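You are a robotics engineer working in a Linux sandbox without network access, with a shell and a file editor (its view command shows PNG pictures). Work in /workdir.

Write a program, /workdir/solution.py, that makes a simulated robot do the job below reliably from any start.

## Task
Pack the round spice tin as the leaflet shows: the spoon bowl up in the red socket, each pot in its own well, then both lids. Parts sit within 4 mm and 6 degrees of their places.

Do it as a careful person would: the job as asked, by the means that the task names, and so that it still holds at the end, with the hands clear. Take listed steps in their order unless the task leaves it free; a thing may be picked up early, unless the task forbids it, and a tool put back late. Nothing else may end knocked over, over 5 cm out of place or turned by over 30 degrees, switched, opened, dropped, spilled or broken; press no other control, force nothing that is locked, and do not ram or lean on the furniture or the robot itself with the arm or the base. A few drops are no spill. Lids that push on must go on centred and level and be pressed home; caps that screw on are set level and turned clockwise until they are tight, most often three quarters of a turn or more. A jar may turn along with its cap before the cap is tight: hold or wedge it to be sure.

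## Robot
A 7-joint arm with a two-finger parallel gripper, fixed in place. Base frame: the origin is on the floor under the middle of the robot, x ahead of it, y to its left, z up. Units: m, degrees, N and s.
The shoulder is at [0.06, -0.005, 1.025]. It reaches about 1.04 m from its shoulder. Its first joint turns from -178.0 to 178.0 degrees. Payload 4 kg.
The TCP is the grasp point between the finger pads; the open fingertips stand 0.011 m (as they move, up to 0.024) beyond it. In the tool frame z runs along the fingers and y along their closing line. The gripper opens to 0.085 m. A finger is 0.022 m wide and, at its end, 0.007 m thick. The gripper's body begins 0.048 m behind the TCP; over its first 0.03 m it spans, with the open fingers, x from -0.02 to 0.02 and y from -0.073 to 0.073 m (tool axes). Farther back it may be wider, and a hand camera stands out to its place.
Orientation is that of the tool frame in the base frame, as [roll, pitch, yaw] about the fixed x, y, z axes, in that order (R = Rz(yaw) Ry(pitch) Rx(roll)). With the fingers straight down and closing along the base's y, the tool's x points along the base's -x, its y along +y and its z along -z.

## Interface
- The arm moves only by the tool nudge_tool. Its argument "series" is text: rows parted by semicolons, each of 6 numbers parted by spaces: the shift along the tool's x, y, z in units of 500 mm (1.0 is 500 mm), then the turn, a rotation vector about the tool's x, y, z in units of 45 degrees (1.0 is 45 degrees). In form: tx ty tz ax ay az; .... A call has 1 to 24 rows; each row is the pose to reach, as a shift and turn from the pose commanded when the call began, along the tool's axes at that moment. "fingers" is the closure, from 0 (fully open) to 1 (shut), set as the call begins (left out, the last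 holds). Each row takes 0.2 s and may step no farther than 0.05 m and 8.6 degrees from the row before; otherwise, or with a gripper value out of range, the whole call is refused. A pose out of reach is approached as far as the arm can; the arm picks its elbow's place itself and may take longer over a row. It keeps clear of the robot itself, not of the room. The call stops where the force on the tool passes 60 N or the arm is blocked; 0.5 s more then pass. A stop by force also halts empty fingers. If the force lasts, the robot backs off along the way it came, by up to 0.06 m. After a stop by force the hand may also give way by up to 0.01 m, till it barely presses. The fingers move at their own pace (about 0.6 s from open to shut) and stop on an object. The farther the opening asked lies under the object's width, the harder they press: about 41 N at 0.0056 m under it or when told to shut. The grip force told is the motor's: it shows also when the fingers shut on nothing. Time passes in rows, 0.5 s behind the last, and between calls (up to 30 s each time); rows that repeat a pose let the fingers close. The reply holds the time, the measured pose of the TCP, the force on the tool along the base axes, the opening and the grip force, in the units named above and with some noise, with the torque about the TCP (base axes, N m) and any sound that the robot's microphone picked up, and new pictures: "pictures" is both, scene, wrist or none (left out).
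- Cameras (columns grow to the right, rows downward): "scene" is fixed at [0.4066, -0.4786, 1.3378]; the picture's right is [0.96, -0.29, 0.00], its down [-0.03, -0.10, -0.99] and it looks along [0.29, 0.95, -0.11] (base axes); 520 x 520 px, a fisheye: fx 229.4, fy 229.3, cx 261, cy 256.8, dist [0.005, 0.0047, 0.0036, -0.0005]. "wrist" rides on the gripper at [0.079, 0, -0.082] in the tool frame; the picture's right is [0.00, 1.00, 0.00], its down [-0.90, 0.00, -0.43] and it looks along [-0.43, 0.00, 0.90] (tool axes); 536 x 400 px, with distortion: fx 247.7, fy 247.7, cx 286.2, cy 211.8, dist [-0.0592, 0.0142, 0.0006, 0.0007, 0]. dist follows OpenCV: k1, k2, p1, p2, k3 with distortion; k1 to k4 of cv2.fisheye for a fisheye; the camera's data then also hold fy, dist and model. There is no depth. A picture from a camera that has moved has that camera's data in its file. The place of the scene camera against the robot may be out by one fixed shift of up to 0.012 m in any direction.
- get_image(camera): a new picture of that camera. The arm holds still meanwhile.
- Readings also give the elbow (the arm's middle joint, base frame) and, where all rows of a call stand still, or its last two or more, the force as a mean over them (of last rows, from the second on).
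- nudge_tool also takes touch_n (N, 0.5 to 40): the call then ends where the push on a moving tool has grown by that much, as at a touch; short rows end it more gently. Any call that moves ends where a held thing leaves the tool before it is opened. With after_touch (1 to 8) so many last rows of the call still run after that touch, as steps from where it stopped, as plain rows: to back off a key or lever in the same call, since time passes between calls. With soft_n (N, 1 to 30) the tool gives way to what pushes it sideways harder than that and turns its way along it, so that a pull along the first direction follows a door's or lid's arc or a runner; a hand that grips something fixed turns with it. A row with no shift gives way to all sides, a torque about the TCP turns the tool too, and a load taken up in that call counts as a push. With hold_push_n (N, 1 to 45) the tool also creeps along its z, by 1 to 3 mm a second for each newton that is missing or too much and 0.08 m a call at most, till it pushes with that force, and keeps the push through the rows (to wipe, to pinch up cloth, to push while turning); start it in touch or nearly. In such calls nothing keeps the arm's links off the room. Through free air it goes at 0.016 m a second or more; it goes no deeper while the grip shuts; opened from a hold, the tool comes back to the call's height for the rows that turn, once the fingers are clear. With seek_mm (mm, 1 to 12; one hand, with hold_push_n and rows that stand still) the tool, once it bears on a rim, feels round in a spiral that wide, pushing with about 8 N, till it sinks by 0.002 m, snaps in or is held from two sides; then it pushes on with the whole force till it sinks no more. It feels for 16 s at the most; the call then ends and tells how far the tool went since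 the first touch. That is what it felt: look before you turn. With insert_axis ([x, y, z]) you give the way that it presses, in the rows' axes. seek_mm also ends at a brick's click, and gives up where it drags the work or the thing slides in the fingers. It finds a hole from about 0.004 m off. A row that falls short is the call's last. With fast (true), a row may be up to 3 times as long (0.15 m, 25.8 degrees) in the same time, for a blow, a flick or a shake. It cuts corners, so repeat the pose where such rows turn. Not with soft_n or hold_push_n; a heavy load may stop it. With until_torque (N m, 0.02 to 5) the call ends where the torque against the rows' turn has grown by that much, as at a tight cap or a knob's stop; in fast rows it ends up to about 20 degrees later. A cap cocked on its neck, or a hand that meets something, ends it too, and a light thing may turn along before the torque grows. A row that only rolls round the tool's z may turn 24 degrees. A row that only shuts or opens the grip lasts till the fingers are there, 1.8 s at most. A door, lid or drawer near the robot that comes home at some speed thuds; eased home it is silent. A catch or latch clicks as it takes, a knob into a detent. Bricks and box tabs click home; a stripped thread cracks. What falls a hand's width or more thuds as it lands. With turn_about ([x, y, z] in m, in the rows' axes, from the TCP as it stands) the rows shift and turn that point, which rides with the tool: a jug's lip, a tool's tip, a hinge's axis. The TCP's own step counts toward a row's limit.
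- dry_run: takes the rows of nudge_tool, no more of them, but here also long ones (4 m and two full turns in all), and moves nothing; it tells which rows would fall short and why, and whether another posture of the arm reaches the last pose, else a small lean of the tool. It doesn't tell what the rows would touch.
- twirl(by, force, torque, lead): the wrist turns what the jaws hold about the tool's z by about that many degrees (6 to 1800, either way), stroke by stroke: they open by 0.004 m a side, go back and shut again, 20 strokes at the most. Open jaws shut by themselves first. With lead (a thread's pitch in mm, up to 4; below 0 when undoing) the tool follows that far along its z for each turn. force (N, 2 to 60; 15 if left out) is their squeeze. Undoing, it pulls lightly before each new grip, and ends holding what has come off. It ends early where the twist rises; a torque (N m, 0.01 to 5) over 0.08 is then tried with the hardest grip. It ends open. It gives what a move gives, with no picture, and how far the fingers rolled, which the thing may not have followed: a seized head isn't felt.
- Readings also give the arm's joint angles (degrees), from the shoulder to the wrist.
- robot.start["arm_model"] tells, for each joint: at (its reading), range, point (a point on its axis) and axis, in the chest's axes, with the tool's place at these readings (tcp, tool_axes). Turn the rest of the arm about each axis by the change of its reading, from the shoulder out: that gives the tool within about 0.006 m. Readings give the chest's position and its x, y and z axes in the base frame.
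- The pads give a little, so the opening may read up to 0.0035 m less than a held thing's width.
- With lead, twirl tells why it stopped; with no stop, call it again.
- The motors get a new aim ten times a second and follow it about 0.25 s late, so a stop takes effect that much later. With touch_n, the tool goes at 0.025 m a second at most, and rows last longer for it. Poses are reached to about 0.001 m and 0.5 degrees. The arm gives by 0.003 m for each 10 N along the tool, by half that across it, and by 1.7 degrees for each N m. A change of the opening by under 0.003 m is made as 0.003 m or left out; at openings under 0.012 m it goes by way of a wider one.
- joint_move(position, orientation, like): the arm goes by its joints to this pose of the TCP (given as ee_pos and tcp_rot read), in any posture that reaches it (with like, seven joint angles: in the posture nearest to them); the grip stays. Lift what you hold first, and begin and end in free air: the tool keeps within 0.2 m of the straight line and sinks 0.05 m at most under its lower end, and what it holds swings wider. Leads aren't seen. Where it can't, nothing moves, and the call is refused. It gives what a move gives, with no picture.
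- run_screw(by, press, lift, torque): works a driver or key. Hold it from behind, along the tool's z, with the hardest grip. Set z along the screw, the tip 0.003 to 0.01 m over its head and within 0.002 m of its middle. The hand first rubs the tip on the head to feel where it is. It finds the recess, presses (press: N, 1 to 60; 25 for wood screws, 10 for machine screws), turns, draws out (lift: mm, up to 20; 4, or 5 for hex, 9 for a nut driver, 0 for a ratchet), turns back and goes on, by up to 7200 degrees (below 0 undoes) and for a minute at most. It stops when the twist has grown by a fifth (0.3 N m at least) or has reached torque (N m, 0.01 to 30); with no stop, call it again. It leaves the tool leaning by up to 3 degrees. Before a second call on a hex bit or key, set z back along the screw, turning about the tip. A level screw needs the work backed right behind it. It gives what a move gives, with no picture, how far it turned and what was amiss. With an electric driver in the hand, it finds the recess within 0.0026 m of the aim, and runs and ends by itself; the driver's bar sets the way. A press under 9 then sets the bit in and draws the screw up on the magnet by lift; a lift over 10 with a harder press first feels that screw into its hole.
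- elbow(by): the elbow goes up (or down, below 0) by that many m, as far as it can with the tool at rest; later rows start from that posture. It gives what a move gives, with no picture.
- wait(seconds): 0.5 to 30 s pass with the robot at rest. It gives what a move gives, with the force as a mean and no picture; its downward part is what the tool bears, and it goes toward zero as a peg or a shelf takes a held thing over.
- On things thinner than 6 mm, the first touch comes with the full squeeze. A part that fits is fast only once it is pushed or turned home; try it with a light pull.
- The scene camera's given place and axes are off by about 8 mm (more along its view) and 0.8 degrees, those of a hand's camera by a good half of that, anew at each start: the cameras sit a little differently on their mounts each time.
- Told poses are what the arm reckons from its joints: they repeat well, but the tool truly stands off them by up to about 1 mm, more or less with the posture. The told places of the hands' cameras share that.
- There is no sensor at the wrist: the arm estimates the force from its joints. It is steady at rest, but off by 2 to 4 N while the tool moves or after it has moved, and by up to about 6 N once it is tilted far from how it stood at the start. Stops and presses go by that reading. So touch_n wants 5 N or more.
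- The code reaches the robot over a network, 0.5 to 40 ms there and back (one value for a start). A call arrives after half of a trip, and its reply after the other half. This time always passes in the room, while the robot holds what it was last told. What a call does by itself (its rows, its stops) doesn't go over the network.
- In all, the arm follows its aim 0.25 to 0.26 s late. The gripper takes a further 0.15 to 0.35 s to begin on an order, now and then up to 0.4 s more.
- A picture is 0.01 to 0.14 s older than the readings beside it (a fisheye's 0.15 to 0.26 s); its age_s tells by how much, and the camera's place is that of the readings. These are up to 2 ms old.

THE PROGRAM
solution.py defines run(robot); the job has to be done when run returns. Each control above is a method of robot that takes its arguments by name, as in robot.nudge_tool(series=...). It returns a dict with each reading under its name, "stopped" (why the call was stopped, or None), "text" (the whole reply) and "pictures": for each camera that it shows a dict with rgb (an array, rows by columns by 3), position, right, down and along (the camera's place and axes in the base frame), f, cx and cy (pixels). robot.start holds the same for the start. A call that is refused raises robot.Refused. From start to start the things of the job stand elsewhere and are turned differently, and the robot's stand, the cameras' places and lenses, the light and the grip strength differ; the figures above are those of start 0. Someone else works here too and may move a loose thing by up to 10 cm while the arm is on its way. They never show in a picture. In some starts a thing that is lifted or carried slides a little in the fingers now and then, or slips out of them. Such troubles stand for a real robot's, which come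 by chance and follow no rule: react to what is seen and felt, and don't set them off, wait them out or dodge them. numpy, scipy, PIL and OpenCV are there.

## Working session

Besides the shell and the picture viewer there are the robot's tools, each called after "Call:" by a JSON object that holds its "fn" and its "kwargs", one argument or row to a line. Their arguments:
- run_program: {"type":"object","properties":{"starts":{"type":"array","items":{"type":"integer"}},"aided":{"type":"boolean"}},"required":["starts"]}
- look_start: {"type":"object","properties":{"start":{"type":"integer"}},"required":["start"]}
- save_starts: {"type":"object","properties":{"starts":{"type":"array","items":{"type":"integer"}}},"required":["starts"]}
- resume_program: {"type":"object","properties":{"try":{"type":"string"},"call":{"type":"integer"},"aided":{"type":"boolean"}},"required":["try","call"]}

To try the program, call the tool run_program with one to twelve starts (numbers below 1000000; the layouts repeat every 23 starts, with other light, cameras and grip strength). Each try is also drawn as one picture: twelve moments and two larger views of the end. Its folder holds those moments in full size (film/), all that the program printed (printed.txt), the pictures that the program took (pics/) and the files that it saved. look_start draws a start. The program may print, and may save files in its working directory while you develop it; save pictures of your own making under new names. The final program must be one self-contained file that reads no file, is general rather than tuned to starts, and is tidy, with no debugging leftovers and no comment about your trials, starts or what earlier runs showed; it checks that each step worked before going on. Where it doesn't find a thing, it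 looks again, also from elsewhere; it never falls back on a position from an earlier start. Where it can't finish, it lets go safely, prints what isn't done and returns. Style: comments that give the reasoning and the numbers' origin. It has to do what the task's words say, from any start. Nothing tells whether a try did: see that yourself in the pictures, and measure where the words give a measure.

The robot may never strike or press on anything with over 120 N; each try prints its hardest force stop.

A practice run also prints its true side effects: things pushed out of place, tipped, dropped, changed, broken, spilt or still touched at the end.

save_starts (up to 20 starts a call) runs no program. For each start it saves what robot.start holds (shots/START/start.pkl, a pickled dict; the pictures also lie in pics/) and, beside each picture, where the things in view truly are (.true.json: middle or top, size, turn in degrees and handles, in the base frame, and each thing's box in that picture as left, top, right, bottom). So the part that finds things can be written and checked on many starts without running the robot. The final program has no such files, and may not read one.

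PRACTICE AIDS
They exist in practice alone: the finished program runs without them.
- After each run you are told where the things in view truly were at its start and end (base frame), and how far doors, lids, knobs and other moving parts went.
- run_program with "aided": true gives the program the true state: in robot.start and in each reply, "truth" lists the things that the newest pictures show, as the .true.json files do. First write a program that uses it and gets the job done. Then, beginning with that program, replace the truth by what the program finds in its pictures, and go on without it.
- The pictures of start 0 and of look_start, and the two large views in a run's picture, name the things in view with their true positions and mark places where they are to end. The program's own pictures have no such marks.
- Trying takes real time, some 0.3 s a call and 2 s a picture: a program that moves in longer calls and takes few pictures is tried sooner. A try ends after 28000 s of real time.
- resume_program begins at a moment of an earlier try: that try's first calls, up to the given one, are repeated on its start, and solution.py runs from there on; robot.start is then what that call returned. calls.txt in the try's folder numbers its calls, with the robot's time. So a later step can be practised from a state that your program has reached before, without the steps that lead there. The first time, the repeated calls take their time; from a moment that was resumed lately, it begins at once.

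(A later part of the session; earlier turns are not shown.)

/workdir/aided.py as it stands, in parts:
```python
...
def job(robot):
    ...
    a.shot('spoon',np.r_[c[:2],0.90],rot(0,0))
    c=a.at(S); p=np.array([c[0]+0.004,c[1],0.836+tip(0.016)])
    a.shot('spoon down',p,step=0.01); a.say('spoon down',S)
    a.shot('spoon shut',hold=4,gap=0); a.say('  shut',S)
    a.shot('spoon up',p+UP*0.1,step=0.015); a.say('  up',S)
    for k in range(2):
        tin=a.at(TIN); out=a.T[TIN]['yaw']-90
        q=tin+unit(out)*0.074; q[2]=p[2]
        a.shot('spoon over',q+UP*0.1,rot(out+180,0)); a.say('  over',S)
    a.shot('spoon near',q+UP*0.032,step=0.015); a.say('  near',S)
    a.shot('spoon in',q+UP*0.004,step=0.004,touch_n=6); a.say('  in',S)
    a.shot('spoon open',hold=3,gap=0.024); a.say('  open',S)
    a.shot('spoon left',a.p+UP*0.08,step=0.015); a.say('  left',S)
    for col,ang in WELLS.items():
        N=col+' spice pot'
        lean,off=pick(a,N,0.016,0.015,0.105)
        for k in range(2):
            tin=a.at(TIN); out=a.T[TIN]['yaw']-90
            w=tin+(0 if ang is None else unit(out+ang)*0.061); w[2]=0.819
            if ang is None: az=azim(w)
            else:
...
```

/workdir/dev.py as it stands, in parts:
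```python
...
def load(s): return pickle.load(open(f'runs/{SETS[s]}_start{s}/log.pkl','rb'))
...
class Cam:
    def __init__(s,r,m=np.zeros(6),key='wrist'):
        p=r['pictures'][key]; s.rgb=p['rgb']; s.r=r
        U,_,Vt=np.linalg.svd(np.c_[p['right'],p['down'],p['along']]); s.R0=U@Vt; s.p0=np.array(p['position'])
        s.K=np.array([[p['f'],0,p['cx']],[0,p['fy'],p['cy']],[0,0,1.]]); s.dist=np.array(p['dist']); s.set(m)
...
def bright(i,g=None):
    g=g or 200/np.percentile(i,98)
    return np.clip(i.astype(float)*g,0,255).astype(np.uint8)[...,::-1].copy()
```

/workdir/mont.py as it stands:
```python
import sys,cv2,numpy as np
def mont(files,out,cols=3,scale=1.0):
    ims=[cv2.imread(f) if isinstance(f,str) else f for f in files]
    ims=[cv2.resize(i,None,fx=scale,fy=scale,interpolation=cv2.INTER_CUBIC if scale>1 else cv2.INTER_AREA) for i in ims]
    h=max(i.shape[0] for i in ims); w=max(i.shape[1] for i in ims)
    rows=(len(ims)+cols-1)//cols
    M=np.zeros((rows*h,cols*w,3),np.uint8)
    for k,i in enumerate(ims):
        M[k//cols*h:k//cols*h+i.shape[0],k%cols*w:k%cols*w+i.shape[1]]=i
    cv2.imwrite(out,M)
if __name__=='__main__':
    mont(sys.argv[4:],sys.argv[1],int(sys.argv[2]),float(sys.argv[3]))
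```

```bash
cd /workdir; head -9 runs/009_start2/full.txt | cut -c1-190; echo; head -9 runs/009_start4/full.txt| cut -c1-190; grep -A3 "brown.*down" runs/009_start4/full.txt| cut -c1-190; grep -A3 -E "(yellow|white|clear).*down" runs/009_start6/full.txt| cut -c1-190; tail -8 runs/009_start4/full.txt | cut -c1-190;  python3 - <<'E'
from dev import *
ims=[]
for s,want in ((2,['spoon over','spoon near','spoon in','spoon left']),(6,['yellow spice pot down','yellow spice pot shut','yellow spice pot up','white spice pot up']),(4,['spoon over','spoon near','spoon in','spoon left'])):
    D=dict(pickle.load(open(f'runs/009_start{s}/log.pkl','rb')))
    for w in want:
        i=bright(D[w]['pictures']['wrist']['rgb']); 
        if s!=6: i=cv2.resize(i[130:330,150:418],None,fx=2,fy=2,interpolation=cv2.INTER_CUBIC)
        cv2.putText(i,w,(5,390),0,0.6,(0,255,255)); ims.append(i)
    if s==6:
        for w in ('yellow spice pot up','white spice pot up','clear inner lid up'): print(D[w]['text'].split('chest')[0])
mont(ims,'v/a.png',4,0.92)
E
```

```text
spoon down [0.623, 0.0205, 0.8608] gap 0.0403 0.1 F [0.0, 0.5, 0.7]  [([0.618, 0.021, 0.822], -90.0, 2, [0.793, 0.851])]
  shut [0.623, 0.0205, 0.8609] gap 0.0161 30.1 F [-0.1, 0.7, 1.1]  [([0.618, 0.021, 0.822], -90.0, 2, [0.793, 0.851])]
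  up [0.6232, 0.0201, 0.9607] gap 0.0161 30.0 F [-0.5, -0.2, -1.5]  [([0.618, 0.02, 0.922], -90.0, 2, [0.893, 0.951])]
  over [0.6056, 0.1887, 0.9605] gap 0.0161 29.8 F [0.4, -1.4, -0.2]  [([0.61, 0.188, 0.922], 85.0, 2, [0.893, 0.951])]
  over [0.6056, 0.1887, 0.9607] gap 0.0161 29.8 F [0.5, -1.4, -0.2]  [([0.61, 0.188, 0.922], 85.0, 2, [0.893, 0.951])]
  near [0.6059, 0.1894, 0.8921] gap 0.0155 29.5 F [-1.0, -0.6, -0.4]  [([0.611, 0.187, 0.854], 85.0, 5, [0.824, 0.883])]
  in [0.6067, 0.1891, 0.8841] gap 0.0155 29.9 F [1.3, -1.2, 0.4]  [([0.611, 0.187, 0.846], 85.0, 5, [0.816, 0.876])]
  open [0.6058, 0.1894, 0.884] gap 0.0239 0.0 F [1.1, -0.6, -0.2]  [([0.587, 0.204, 0.808], 56.0, 122, [0.79, 0.826])]
  left [0.6058, 0.189, 0.9642] gap 0.0239 0.1 F [-0.5, -0.2, -1.0]  [([0.587, 0.204, 0.808], 56.0, 122, [0.79, 0.826])]

spoon down [0.7218, -0.1291, 0.8597] gap 0.0403 0.1 F [0.7, 0.7, 1.0]  [([0.718, -0.129, 0.822], -90.0, 2, [0.793, 0.851])]
  shut [0.7218, -0.1291, 0.8598] gap 0.016 25.7 F [0.6, 0.8, 1.2]  [([0.718, -0.129, 0.822], -90.0, 1, [0.793, 0.851])]
  up [0.7225, -0.1288, 0.959] gap 0.016 26.1 F [0.8, -0.4, -0.5]  [([0.719, -0.128, 0.921], -90.0, 1, [0.892, 0.95])]
  over [0.593, 0.0241, 0.9597] gap 0.016 26.0 F [1.3, -0.3, -0.5]  [([0.59, 0.024, 0.922], -90.0, 1, [0.893, 0.951])]
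  over [0.5932, 0.0238, 0.9595] gap 0.016 25.6 F [1.3, -0.2, -0.5]  [([0.59, 0.024, 0.922], -90.0, 1, [0.893, 0.951])]
  near [0.593, 0.0233, 0.892] gap 0.0156 26.0 F [0.3, 0.2, 1.7]  [([0.59, 0.025, 0.855], -91.0, 4, [0.825, 0.884])]
  in [0.5933, 0.0239, 0.864] gap 0.016 26.1 F [0.8, 0.3, 1.7]  [([0.59, 0.024, 0.827], -91.0, 1, [0.798, 0.856])]
  open [0.5933, 0.0239, 0.864] gap 0.0239 0.1 F [0.7, 0.4, 1.9]  [([0.59, 0.023, 0.822], -94.0, 4, [0.793, 0.851])]
  left [0.5932, 0.0236, 0.9437] gap 0.0239 0.0 F [1.2, 0.2, 1.1]  [([0.59, 0.023, 0.822], -94.0, 4, [0.793, 0.851])]
brown spice pot down lean 8 [0.7366, 0.2551, 0.8556] gap 0.0369 0.0 F [0.2, 0.3, 1.8]  [([0.738, 0.256, 0.816], -90.0, 0, [0.789, 0.844])]
  shut [0.7366, 0.2551, 0.8557] gap 0.0148 25.6 F [0.2, 0.5, 2.0]  [([0.738, 0.256, 0.817], -90.0, 0, [0.789, 0.844])]
  up [0.7359, 0.2559, 0.9439] gap 0.0 21.2 F [-0.3, -0.5, 1.1]  [([0.742, 0.259, 0.816], -85.0, 0, [0.789, 0.844])]
  over [0.6682, -0.0352, 0.9589] gap 0.0 21.1 F [-0.9, 0.6, 0.2]  [([0.742, 0.259, 0.816], -85.0, 0, [0.789, 0.844])]
yellow spice pot down lean 8 [0.7671, -0.1575, 0.856] gap 0.0367 0.0 F [0.8, -3.0, 0.6]  [([0.769, -0.159, 0.816], -84.0, 0, [0.789, 0.844])]
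  shut [0.7671, -0.1575, 0.8561] gap 0.0148 25.9 F [0.7, -3.3, 0.9]  [([0.769, -0.158, 0.817], -84.0, 1, [0.789, 0.845])]
  up [0.7668, -0.1581, 0.9341] gap 0.0 20.9 F [0.0, -1.4, 0.4]  [([0.83, -0.139, 0.806], -88.0, 88, [0.769, 0.842])]
  over [0.719, 0.0537, 0.9588] gap 0.0 21.1 F [1.2, -2.3, 0.8]  [([0.816, 0.008, 0.805], -81.0, 89, [0.776, 0.834])]
--
white spice pot down lean 4 [0.7411, 0.179, 0.8548] gap 0.0367 0.0 F [1.9, -2.1, 1.1]  [([0.742, 0.179, 0.816], -90.0, 0, [0.789, 0.844])]
  shut [0.7411, 0.179, 0.8549] gap 0.0148 26.1 F [1.9, -2.2, 1.5]  [([0.742, 0.179, 0.817], -90.0, 0, [0.789, 0.844])]
  up [0.741, 0.1787, 0.9275] gap 0.0 21.4 F [-0.9, -1.4, 1.5]  [([0.742, 0.177, 0.816], -85.0, 0, [0.789, 0.844])]
  over [0.6668, 0.0243, 0.9583] gap 0.0 21.1 F [1.3, -1.4, 0.2]  [([0.742, 0.177, 0.816], -85.0, 0, [0.789, 0.844])]
--
clear inner lid down lean 8 [0.6669, 0.4032, 0.8187] gap 0.038 0.0 F [-0.1, -3.7, 1.8]  [([0.668, 0.404, 0.798], -90.0, 0, [0.789, 0.808])]
  shut [0.6668, 0.4032, 0.8189] gap 0.0157 25.5 F [-0.3, -4.2, 1.9]  [([0.668, 0.404, 0.799], -90.0, 0, [0.789, 0.808])]
  up [0.6669, 0.4029, 0.9346] gap 0.0 21.7 F [0.1, -1.9, 1.1]  [([0.667, 0.404, 0.798], -89.0, 0, [0.789, 0.808])]
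  over [0.6666, 0.0238, 0.9335] gap 0.0 21.1 F [-0.6, -1.8, 2.7]  [([0.667, 0.404, 0.798], -89.0, 0, [0.789, 0.808])]
  up [0.6437, -0.3386, 0.9456] gap 0.0239 25.8 F [-0.1, -0.2, -1.2]  [([0.644, -0.339, 0.922], -71.0, 0, [0.903, 0.94])]
  over [0.6681, 0.0241, 0.9589] gap 0.0239 25.6 F [1.8, 0.2, -1.5]  [([0.669, 0.024, 0.935], -38.0, 0, [0.917, 0.953])]
  over [0.668, 0.0237, 0.9586] gap 0.0239 25.7 F [1.7, 0.2, -1.6]  [([0.669, 0.024, 0.935], -38.0, 0, [0.917, 0.953])]
  near [0.6676, 0.0242, 0.9366] gap 0.0239 26.0 F [1.4, -1.3, -0.6]  [([0.668, 0.024, 0.913], -38.0, 0, [0.895, 0.931])]
  in [0.6676, 0.0241, 0.9112] gap 0.0239 25.8 F [1.0, 1.2, -2.3]  [([0.668, 0.024, 0.887], -38.0, 0, [0.869, 0.905])]
  press [0.6677, 0.0242, 0.9114] gap 0.0239 25.9 F [0.0, 0.9, 3.7]  [([0.669, 0.024, 0.887], -38.0, 0, [0.869, 0.906])]
  open [0.6677, 0.0242, 0.9113] gap 0.0502 0.1 F [1.0, 1.0, 0.5]  [([0.669, 0.024, 0.887], -38.0, 0, [0.869, 0.906])]
  left [0.6673, 0.0235, 0.9884] gap 0.0502 0.0 F [0.6, -0.4, 0.6]  [([0.669, 0.024, 0.887], -38.0, 0, [0.869, 0.906])]
time_s: 85.2
ee_pos: [0.7668, -0.1581, 0.9341]
tcp_rot: [-179.8, -7.9, -12.3]
force: [0.0, -1.4, 0.4]
ft_torque: [0.01, -0.04, -0.05]
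finger_gap: 0.0
finger_force: 20.9
joint angles: [-16.8, 62.1, -19.9, 26.4, 17.9, 84.9, -4.2]
elbow: [0.4142, -0.112, 1.2232]
joints allow a turn about the tool's z of: [180.0, -180.0]

time_s: 104.4
ee_pos: [0.741, 0.1787, 0.9275]
tcp_rot: [180.0, -3.8, 15.2]
force: [-0.9, -1.4, 1.5]
ft_torque: [0.13, -0.16, 0.12]
finger_gap: 0.0
finger_force: 21.4
joint angles: [10.2, 62.9, -22.8, 26.0, 20.6, 89.1, -4.8]
elbow: [0.4291, 0.06, 1.2188]
joints allow a turn about the tool's z of: [180.0, -180.0]

time_s: 224.3
ee_pos: [0.6669, 0.4029, 0.9346]
tcp_rot: [179.8, -8.0, 33.9]
force: [0.1, -1.9, 1.1]
mean force: [0.02, -2.19, 1.17]
ft_torque: [0.23, -0.03, 0.12]
finger_gap: 0.0
finger_force: 21.7
joint angles: [28.5, 64.2, -29.5, 23.5, 27.4, 87.1, -5.9]
elbow: [0.3948, 0.1748, 1.211]
joints allow a turn about the tool's z of: [170.0, -180.0]
```

View /workdir/v/a.png

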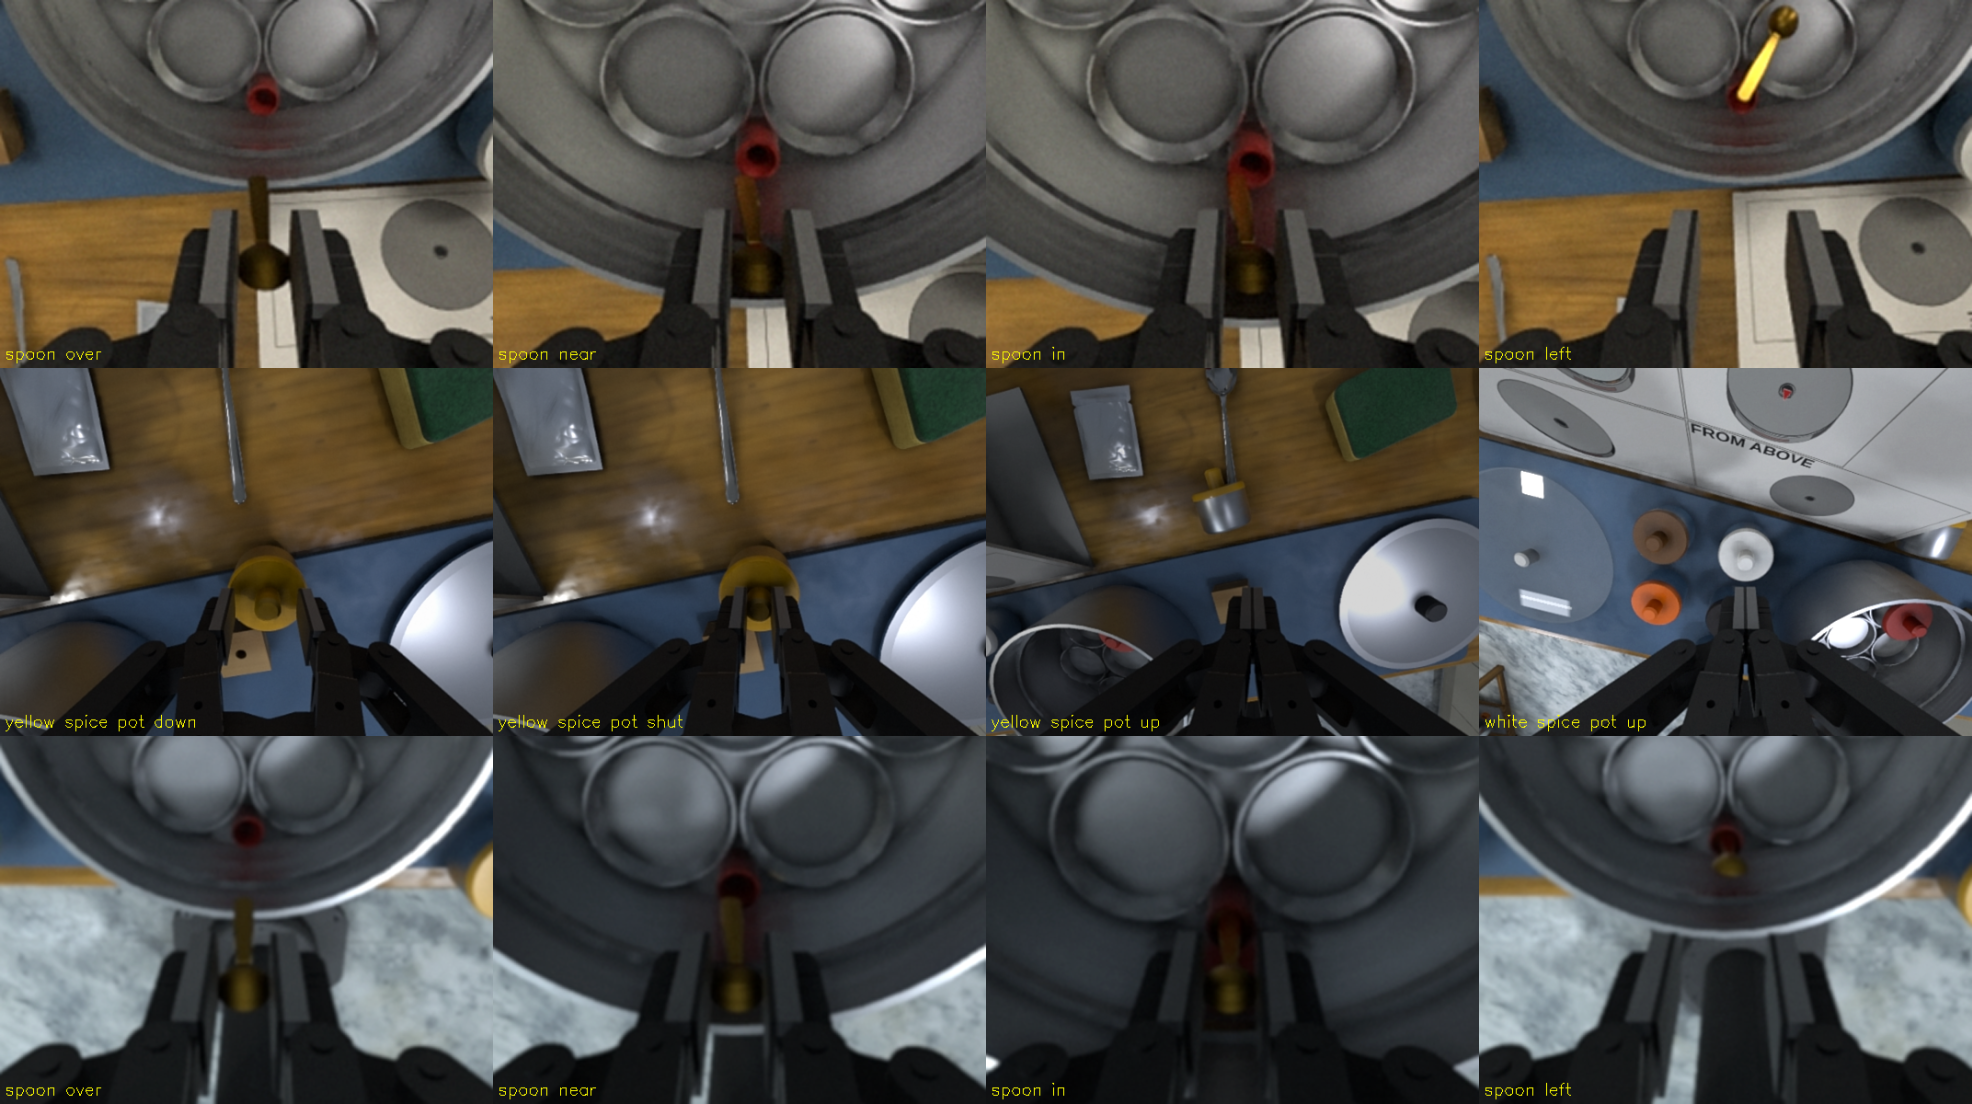

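```bash
cd /workdir; ls; cat aided.py; cat dev.py
```

```text
aided.py
ba.py
base.py
dev.py
explore1.py
mont.py
mounts.pkl
pics
prof.py
runs
shots
solution.py
start0
t1.py
v
import numpy as np, cv2, pickle
from scipy.spatial.transform import Rotation as Rot
SH=np.array([0.06,-0.005,1.025]); UP=np.array([0,0,1.])
def wrap(a): return (a+180)%360-180
def rz(a): return Rot.from_euler('z',a,degrees=True).as_matrix()
def rot(az=0.,lean=0.): return rz(az)@Rot.from_euler('y',-lean,degrees=True).as_matrix()@np.diag([1.,-1,-1])
def heading(R): return np.degrees(np.arctan2(R[0,1],-R[1,1]))
def azim(p): return np.degrees(np.arctan2(p[1]-SH[1],p[0]-SH[0]))
def unit(a): return np.array([np.cos(np.radians(a)),np.sin(np.radians(a)),0])
def reachable(p,R,lim=0.718):
    w=p-0.3095*R[:,2]-SH; d=np.linalg.norm(w)
    if d>lim: return False
    u=w/d; a=(0.4208**2-0.3143**2+d*d)/(2*d); n=UP-u*u[2]; n/=np.linalg.norm(n)
    f=w-(a*u+np.sqrt(0.4208**2-a*a)*n)
    return np.degrees(np.arccos(f@R[:,2]/0.3143))<110
def tip(g): return 0.011+np.sqrt(0.0571**2-(0.0376-(0.085-g)/2)**2)-0.0437
class Arm:
    def __init__(s,robot):
        s.r=robot; s.last=robot.start; s.sync(); s.log=[]; s.T={}
    def sync(s):
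        s.p=np.array(s.last['ee_pos']); s.R=Rot.from_euler('xyz',s.last['tcp_rot'],degrees=True).as_matrix()
    def go(s,p,R=None,step=0.045,hold=0,gap=None,**kw):
        p=np.array(p,float); R=s.R if R is None else R
        if gap is not None: kw['fingers']=float(np.clip(1-gap/0.0853,0,1))
        a0=heading(s.R); j7=s.last['joint angles'][6]
        r0=j7+wrap(a0-azim(s.p)-j7); a0=azim(s.p)+r0; a1=azim(p)+wrap(heading(R)-azim(p))
        if abs(wrap(a1-a0))<15: a1=a0+wrap(a1-a0)
        Q0=rz(-a0)@s.R; w=Rot.from_matrix(rz(-a1)@R@Q0.T).as_rotvec()
        n=max(1,int(np.ceil(np.linalg.norm(p-s.p)/step)),int(np.ceil(np.hypot(np.degrees(np.linalg.norm(w)),a1-a0)/8.3)))
        path=[(s.p+(p-s.p)*k/n,rz(a0+(a1-a0)*k/n)@Rot.from_rotvec(w*k/n).as_matrix()@Q0) for k in range(1,n+1)]
        while path:
            part,path=path[:20],path[20:]
            if not path: part+=[part[-1]]*hold
            rows=[np.r_[s.R.T@(q-s.p)/0.5,Rot.from_matrix(s.R.T@Q).as_rotvec(degrees=True)/45] for q,Q in part]
            k2=dict(kw)
            if path: k2.pop('pictures',None)
            s.last=s.r.nudge_tool(series=';'.join(' '.join('%.5f'%v for v in r) for r in rows),**k2)
            s.T.update({t['name']:t for t in s.last.get('truth',[])})
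            s.p,s.R=part[-1]
            e=np.linalg.norm(s.p-s.last['ee_pos']); ea=np.degrees(Rot.from_matrix(s.R.T@Rot.from_euler('xyz',s.last['tcp_rot'],degrees=True).as_matrix()).magnitude())
            if s.last['stopped'] or e>0.004 or ea>1.5 or 'hold_push_n' in kw:
                0 and print('   STOP',s.last['stopped'],round(e,4),round(ea,1),s.last['ee_pos'],s.last['force'],{k:v for k,v in s.last.items() if k not in ('stopped','text','time_s','ee_pos','tcp_rot','force','ft_torque','finger_gap','finger_force','joint angles','elbow','chest position','chest axes','truth','pictures',"joints allow a turn about the tool's z of")}); s.sync(); break
        return s.last
    def home(s,p,R):
        s.last=s.r.joint_move(position=list(map(float,p)),orientation=list(map(float,Rot.from_matrix(R).as_euler('xyz',degrees=True))),like=[azim(p),20,0,80,0,55,0]); s.sync()
    def shot(s,name,p=None,R=None,hold=2,**kw):
        r=s.go(s.p if p is None else p,R,hold=hold,pictures='wrist',**kw)
        s.log.append((name,r))
        return r
    def say(s,tag,name):
        r=s.last; t=[t for t in r.get('truth',[]) if t['name']==name]
        if t and tag.strip() in ('up','over','near','shut'):
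            o=Rot.from_euler('xyz',r['tcp_rot'],degrees=True).inv().apply(np.array(t[0]['centre'])-r['ee_pos'])
            if tag.strip()!='shut' and (np.linalg.norm(o-s.o)>0.0016 or t[0]['tilt']>2): print('SLIP',name,tag,r['time_s'],((o-s.o)*1000).round(1),t[0]['tilt'],r['finger_gap'])
            s.o=o
        if tag.strip()=='left' and t and (t[0]['tilt']>2 or round(t[0]['foot_top_z'][0]*1000) not in (793,853,867)): print('BAD',t)
        if not t and tag.strip() in ('up','over','near'): print('GONE',name,tag,r['finger_gap'])
        open('full.txt','a').write(' '.join(map(str,(tag,r['ee_pos'],'gap',r['finger_gap'],r['finger_force'],'F',r['force'],r.get('sound',''),[(t['centre'],t['yaw'],t['tilt'],t['foot_top_z']) for t in t])))+'\n')
    def at(s,name): return np.array(s.T[name]['centre'])
CAM=np.array([0.077,0,-0.0825])
def viewpose(target,dist,az,lean,off=12):
    R=rot(az,lean); an=np.radians(25.4-off)
    v=R@np.array([-np.sin(an),0,np.cos(an)])
    return target-dist*v-R@CAM,R
WELLS={'red':150,'yellow':-150,'white':None,'brown':90,'green':-90,'orange':30,'black':-30}
def knob_pose(xy,zbase,az,lean,g):
    R=rot(az,lean); L=np.radians(lean)
    c=np.r_[xy[:2],zbase+0.002+0.011*abs(np.sin(L))+0.012*np.cos(L)]
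    return c-R[:,2]*(tip(g)-0.012),R
def pick(a,name,zbase_off,g,lift):
    for k in range(3):
        c=a.at(name); zb=a.T[name]['foot_top_z'][1]-zbase_off
        for lean in range(0,50,2):
            p,R=knob_pose(c,zb,azim(c),lean,g)
            if reachable(p,R) and reachable(p+UP*lift,R,0.728): break
        a.go(np.r_[a.p[:2],max(a.p[2],p[2]+lift)])
        a.go(p+UP*lift,R,gap=0.05)
        a.shot(name+' hover',p+UP*0.04,R)
        if np.linalg.norm(a.at(name)-c)<0.002: break
        print('MOVED',name,c,a.at(name))
    a.shot(name+' down',p,R,step=0.01,gap=g+0.022); a.say(name+' down lean %d'%lean,name)
    a.shot(name+' shut',hold=4,gap=0); a.say('  shut',name)
    a.shot(name+' up',p+UP*lift,step=0.025); a.say('  up',name)
    return lean,R.T@(c-p)
def run(robot):
    try: job(robot)
    finally: pickle.dump(A.log,open('log.pkl','wb'))
def job(robot):
    global A
    a=A=Arm(robot)
    a.home([0.50,0.12,1.15],rot(0,25))
    for y in (-0.15,0.12,0.42): a.shot('survey',[0.50,y,1.15],rot(0,25))
    TIN='round spice tin'
    tin=a.at(TIN)
    for az,lean,d in ((0,13,0.22),(100,5,0.24),(20,-5,0.28),(-110,5,0.24),(-20,35,0.25)):
        a.shot('tin',*viewpose(tin,d,az,lean))
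    S='brass spice spoon'
    c=a.at('spoon rest'); a.shot('spoon',np.r_[c[:2],0.94],rot(0,0),gap=0.04)
    a.shot('spoon',np.r_[c[:2],0.90],rot(0,0))
    c=a.at(S); p=np.array([c[0]+0.004,c[1],0.836+tip(0.016)])
    a.shot('spoon down',p,step=0.01); a.say('spoon down',S)
    a.shot('spoon shut',hold=4,gap=0); a.say('  shut',S)
    a.shot('spoon up',p+UP*0.1,step=0.015); a.say('  up',S)
    for k in range(2):
        tin=a.at(TIN); out=a.T[TIN]['yaw']-90
        q=tin+unit(out)*0.074; q[2]=p[2]
        a.shot('spoon over',q+UP*0.1,rot(out+180,0)); a.say('  over',S)
    a.shot('spoon near',q+UP*0.032,step=0.015); a.say('  near',S)
    a.shot('spoon in',q+UP*0.004,step=0.004,touch_n=6); a.say('  in',S)
    a.shot('spoon open',hold=3,gap=0.024); a.say('  open',S)
    a.shot('spoon left',a.p+UP*0.08,step=0.015); a.say('  left',S)
    for col,ang in WELLS.items():
        N=col+' spice pot'
        lean,off=pick(a,N,0.016,0.015,0.105)
        for k in range(2):
            tin=a.at(TIN); out=a.T[TIN]['yaw']-90
            w=tin+(0 if ang is None else unit(out+ang)*0.061); w[2]=0.819
            if ang is None: az=azim(w)
            else:
                opts=[out+ang+d for d in (0,15,-15,30,-30,45,-45)]+([out+ang+180+d for d in (0,15,-15,30,-30)] if lean<8 else [])
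                opts=[z for z in opts if abs(wrap(z-azim(w)))<150 and reachable(w-rot(z,lean)@off+UP*0.1,rot(z,lean))]
                az=opts[0] if opts else azim(w)
                if not opts: print('no az',N)
            R=rot(az,lean); q=w-R@off
            a.shot(N+' over',q+UP*0.1,R)
        a.say('  over',N)
        a.shot(N+' near',q+UP*0.02,step=0.02); a.say('  near',N)
        a.shot(N+' in',q-UP*0.004,step=0.004,touch_n=6); a.say('  in',N)
        a.shot(N+' open',hold=3,gap=0.024); a.say('  open',N)
        a.shot(N+' left',a.p+UP*0.08,step=0.02); a.say('  left',N)
    for N,zo,g,zt in (('clear inner lid',0.016,0.016,0.862),('steel tin lid',0.020,0.024,0.885)):
        lean,off=pick(a,N,zo,g,0.115)
        for k in range(2):
            w=a.at(TIN); w[2]=zt; R=rot(azim(w),lean); q=w-R@off
            a.shot(N+' over',q+UP*0.05,R); a.say('  over',N)
        a.shot(N+' near',q+UP*0.028,step=0.02); a.say('  near',N)
        a.shot(N+' in',q-UP*0.008,step=0.004,touch_n=6); a.say('  in',N)
        a.shot(N+' press',a.p-UP*0.004,step=0.002,touch_n=30); a.say('  press',N)
        a.shot(N+' open',hold=3,gap=0.05); a.say('  open',N)
        a.shot(N+' left',a.p+UP*0.08,step=0.02); a.say('  left',N)
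    a.shot('end',*viewpose(a.at(TIN),0.28,0,20))
import numpy as np, cv2, pickle, glob
from scipy.spatial.transform import Rotation as Rot
from scipy.optimize import least_squares
from mont import mont
SETS={0:'006',1:'006',2:'007',4:'007',9:'007',11:'007',16:'007',22:'007'}
def load(s): return pickle.load(open(f'runs/{SETS[s]}_start{s}/log.pkl','rb'))
def truth(r): return {t['name']:t for t in r['truth']}
class Cam:
    def __init__(s,r,m=np.zeros(6),key='wrist'):
        p=r['pictures'][key]; s.rgb=p['rgb']; s.r=r
        U,_,Vt=np.linalg.svd(np.c_[p['right'],p['down'],p['along']]); s.R0=U@Vt; s.p0=np.array(p['position'])
        s.K=np.array([[p['f'],0,p['cx']],[0,p['fy'],p['cy']],[0,0,1.]]); s.dist=np.array(p['dist']); s.set(m)
    def set(s,m):
        s.R=s.R0@Rot.from_rotvec(m[3:6]).as_matrix(); s.p=s.p0+s.R0@m[:3]; s.ex=np.r_[m[6:],np.zeros(4)][:4]; return s
    def proj(s,P):
        q=(np.asarray(P)-s.p)@s.R; x=q[...,0]/q[...,2]; y=q[...,1]/q[...,2]
        k1,k2,p1,p2,k3=s.dist; k1=k1+s.ex[3]; r2=x*x+y*y; g=1+r2*(k1+r2*(k2+r2*k3))
        return np.stack([s.K[0,0]*(1+s.ex[0])*(x*g+2*p1*x*y+p2*(r2+2*x*x))+s.K[0,2]+s.ex[1],s.K[1,1]*(1+s.ex[0])*(y*g+p1*(r2+2*y*y)+2*p2*x*y)+s.K[1,2]+s.ex[2]],-1)
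    def rays(s,uv):
        n=cv2.undistortPointsIter(np.asarray(uv,float).reshape(-1,1,2),s.K,s.dist,None,None,(3,30,1e-9))[:,0]
        d=np.c_[n,np.ones(len(n))]@s.R.T
        return d/np.linalg.norm(d,axis=1,keepdims=True)
    def hit(s,uv,z):
        d=s.rays(uv); return s.p+d*((z-s.p[2])/d[:,2])[:,None]
    def ortho(s,c,half,res,z=None):
        g=np.arange(-half,half+1e-9,res); X,Y=np.meshgrid(-g,-g,indexing='ij')
        uv=s.proj(np.stack([X+c[0],Y+c[1],np.full_like(X,c[2])],-1)).astype(np.float32)
        return cv2.remap(s.rgb,uv[...,0],uv[...,1],cv2.INTER_CUBIC)
def bright(i,g=None):
    g=g or 200/np.percentile(i,98)
    return np.clip(i.astype(float)*g,0,255).astype(np.uint8)[...,::-1].copy()
```

```bash
cd /workdir; cat ba.py; cat mont.py; cat explore1.py | head -150; ls runs
```

```text
from dev import *
import itertools,sys
def ba(L,extra=False):
    C=[Cam(r) for n,r in L]
    sift=cv2.SIFT_create(contrastThreshold=0.015); F=[]
    for c in C:
        g=cv2.cvtColor(bright(c.rgb),cv2.COLOR_BGR2GRAY); k,d=sift.detectAndCompute(g,None); F.append((np.array([x.pt for x in k])-0.25,d))
    M=[]
    bf=cv2.BFMatcher()
    for i,j in itertools.combinations(range(len(C)),2):
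        if np.linalg.norm(C[i].p-C[j].p)<0.03 or np.linalg.norm(C[i].p-C[j].p)>0.3: continue
        m=[(a.queryIdx,a.trainIdx) for a,b in bf.knnMatch(F[i][1],F[j][1],k=2) if a.distance<0.65*b.distance]
        if len(m)<8: continue
        m=np.array(m); a=F[i][0][m[:,0]]; b=F[j][0][m[:,1]]; k=np.linalg.norm(a-b,axis=1)>3
        if k.sum()>5: M.append((i,j,C[i].rays(a[k])@C[i].R,C[j].rays(b[k])@C[j].R))
    def res(x,per=None):
        for k,c in enumerate(C):
            c.set(x[:6])
            if per is not None: c.p=c.p+per[k,:3]; c.R=Rot.from_rotvec(per[k,3:]).as_matrix()@c.R
        out=[]
        for i,j,a,b in M:
            a=a@C[i].R.T; b=b@C[j].R.T; t=C[j].p-C[i].p
            na=np.cross(t,a); nb=np.cross(t,b)
            out.append(248*(na*b).sum(1)/np.sqrt((na**2).sum(1)+(nb**2).sum(1)))
        return np.concatenate(out)
    x=np.zeros(6)
    for fs in (3,1,0.4): x=least_squares(res,x,loss='cauchy',f_scale=fs,x_scale=0.001).x
    r=res(x); print(len(r),'med',np.median(abs(r)).round(3),(x[:3]*1000).round(2),np.degrees(x[3:]).round(3))
    if extra:
        def res2(y):
            per=y[6:].reshape(-1,6); r=res(y,per)/0.3
            return np.r_[np.sign(r)*np.sqrt(np.log1p(r*r)),(per[:,:3]/0.0005).ravel(),(per[:,3:]/0.001).ravel()]
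        y=least_squares(res2,np.r_[x,np.zeros(6*len(C))],x_scale=0.001,max_nfev=15).x
        per=y[6:].reshape(-1,6); r=res(y,per); print('  free','med',np.median(abs(r)).round(3),(y[:3]*1000).round(2),np.degrees(y[3:6]).round(3),'per sd',(per[:,:3].std(0)*1000).round(2),np.degrees(per[:,3:].std(0)).round(3))
        return y[:6]
    return x
if __name__=='__main__':
    out={}
    for s in SETS:
        L=load(s); print(s); out[s]=ba(L,s<3); ba(L[:10])
    pickle.dump(out,open('mounts.pkl','wb'))
import sys,cv2,numpy as np
def mont(files,out,cols=3,scale=1.0):
    ims=[cv2.imread(f) if isinstance(f,str) else f for f in files]
    ims=[cv2.resize(i,None,fx=scale,fy=scale,interpolation=cv2.INTER_CUBIC if scale>1 else cv2.INTER_AREA) for i in ims]
    h=max(i.shape[0] for i in ims); w=max(i.shape[1] for i in ims)
    rows=(len(ims)+cols-1)//cols
    M=np.zeros((rows*h,cols*w,3),np.uint8)
    for k,i in enumerate(ims):
        M[k//cols*h:k//cols*h+i.shape[0],k%cols*w:k%cols*w+i.shape[1]]=i
    cv2.imwrite(out,M)
if __name__=='__main__':
    mont(sys.argv[4:],sys.argv[1],int(sys.argv[2]),float(sys.argv[3]))
import numpy as np, cv2, pickle
from scipy.spatial.transform import Rotation as Rot
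SH=np.array([0.06,-0.005,1.025])
def rot(az=0.,lean=0.):
    """camera on the side az; fingers point toward az by lean"""
    return Rot.from_euler('z',az,degrees=True).as_matrix()@Rot.from_euler('y',-lean,degrees=True).as_matrix()@np.diag([1.,-1,-1])
def azim(p): return np.degrees(np.arctan2(p[1]-SH[1],p[0]-SH[0]))
def reach(p,R): return np.linalg.norm(p-0.3095*R[:,2]-SH)
class Arm:
    def __init__(s,robot):
        s.r=robot; s.last=robot.start; s.sync(); s.log=[]
    def sync(s):
        s.p=np.array(s.last['ee_pos']); s.R=Rot.from_euler('xyz',s.last['tcp_rot'],degrees=True).as_matrix()
    def go(s,p,R=None,step=0.045,hold=1,**kw):
        p=np.array(p,float); R=s.R if R is None else R
        while True:
            d=s.R.T@(p-s.p); w=Rot.from_matrix(s.R.T@R).as_rotvec(degrees=True)
            n=max(1,int(np.ceil(np.linalg.norm(d)/step)),int(np.ceil(np.linalg.norm(w)/8.3)))
            m=min(n,24-hold)
            rows=[np.r_[d*k/n/0.5,w*k/n/45] for k in range(1,m+1)]
            rows+=[rows[-1]]*hold
            k2=dict(kw)
            if m<n: k2.pop('pictures',None)
            s.last=s.r.nudge_tool(series=';'.join(' '.join('%.5f'%v for v in r) for r in rows),**k2)
            if s.last['stopped']: s.sync(); print('stopped',s.last['stopped']); return s.last
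            s.p=s.p+s.R@d*m/n; s.R=s.R@Rot.from_rotvec(w*m/n,degrees=True).as_matrix()
            e=np.linalg.norm(s.p-s.last['ee_pos']); ea=np.degrees(Rot.from_matrix(s.R.T@Rot.from_euler('xyz',s.last['tcp_rot'],degrees=True).as_matrix()).magnitude())
            if e>0.004 or ea>1.5:
                print('off',e,ea,s.last['text']); s.sync(); return s.last
            if m==n: return s.last
    def home(s,p,R):
        s.last=s.r.joint_move(position=list(map(float,p)),orientation=list(map(float,Rot.from_matrix(R).as_euler('xyz',degrees=True))),like=[azim(p),20,0,80,0,55,0]); s.sync()
    def shot(s,name,p=None,R=None,**kw):
        r=s.go(s.p if p is None else p,R,hold=2,pictures=kw.pop('pictures','wrist'),**kw)
        s.log.append((name,r))
        pass
        pickle.dump(s.log,open('log.pkl','wb'))
        return r
CAM=np.array([0.077,0,-0.0825])
def viewpose(target,dist,az,lean,off=12):
    R=rot(az,lean); an=np.radians(25.4-off)
    v=R@np.array([-np.sin(an),0,np.cos(an)])
    return target-dist*v-R@CAM,R
def run(robot):
    a=Arm(robot)
    T={}
    def upd(r):
        T.update({t['name']:np.array(t['centre']) for t in r['truth']})
    upd(robot.start)
    a.home([0.50,0.12,1.15],rot(0,25))
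    for y in (-0.15,0.12,0.42):
        upd(a.shot('survey',[0.50,y,1.15],rot(0,25)))
    tin=T['round spice tin']
    a.go([0.50,0.12,1.15])
    for az,lean,d in ((0,13,0.22),(0,35,0.25),(90,13,0.24),(140,-5,0.24),(70,-5,0.30),(0,-5,0.3),(-90,25,0.24),(-130,0,0.24),(-60,13,0.2)):
        a.shot('tin',*viewpose(tin+[0,0,0.0],d,az,lean))
    a.shot('tin',*viewpose(tin,0.25,0,13),fingers=0.5)
    a.shot('tin',*viewpose(tin,0.25,0,13),fingers=0.75)
    a.shot('tin',*viewpose(tin,0.25,0,13),fingers=1.0)
    a.go(a.p+[0,0,0.03],fingers=0)
    rest=T['spoon rest']
    a.shot('spoon',*viewpose(rest+[0,0,0.02],0.2,0,13))
    a.shot('spoon',rest+[0,0,0.1],rot(0,0))
    a.shot('spoon',rest+[0,0,0.1],rot(-80,0))
    a.shot('spoon',rest+[0,0,0.1],rot(-140,0))
    a.go(rest+[0,0,0.2],rot(-10,0))
    p=T['steel tin lid']
    a.shot('steel',*viewpose(p,0.24,azim(p),15))
    a.shot('steel',p+[0,0,0.07],rot(azim(p),0))
    a.shot('steel',p+[0,0,0.07],rot(azim(p)+60,0))
    a.go(a.p+[0,0,0.15],rot(0,25))
    p=T['clear inner lid']
    a.shot('clear',*viewpose(p,0.28,azim(p),30))
    a.shot('clear',p+[0,0,0.07],rot(azim(p),25))
    a.go(a.p+[0,0,0.05])
    for c in 'red orange brown white black green yellow'.split():
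        a.go(np.r_[a.p[:2],0.98])
        p=T[c+' spice pot']
        a.go(np.r_[p[:2],0.98],rot(azim(p),22))
        p=T[c+' spice pot']
        a.shot(c,p+[0,0,0.1],rot(azim(p),20))
    a.go([0.5,0.2,1.1],rot(0,25))
    a.shot('leaflet',[tin[0]+0.05,T['black spice pot'][1]+0.07,1.12],rot(0,60))
003_start2
004_start0
005_start0
006_start0
006_start1
007_start11
007_start16
007_start2
007_start22
007_start4
007_start9
008_start0
009_start1
009_start11
009_start16
009_start2
009_start3
009_start4
009_start5
009_start6
009_start8
009_start9
```

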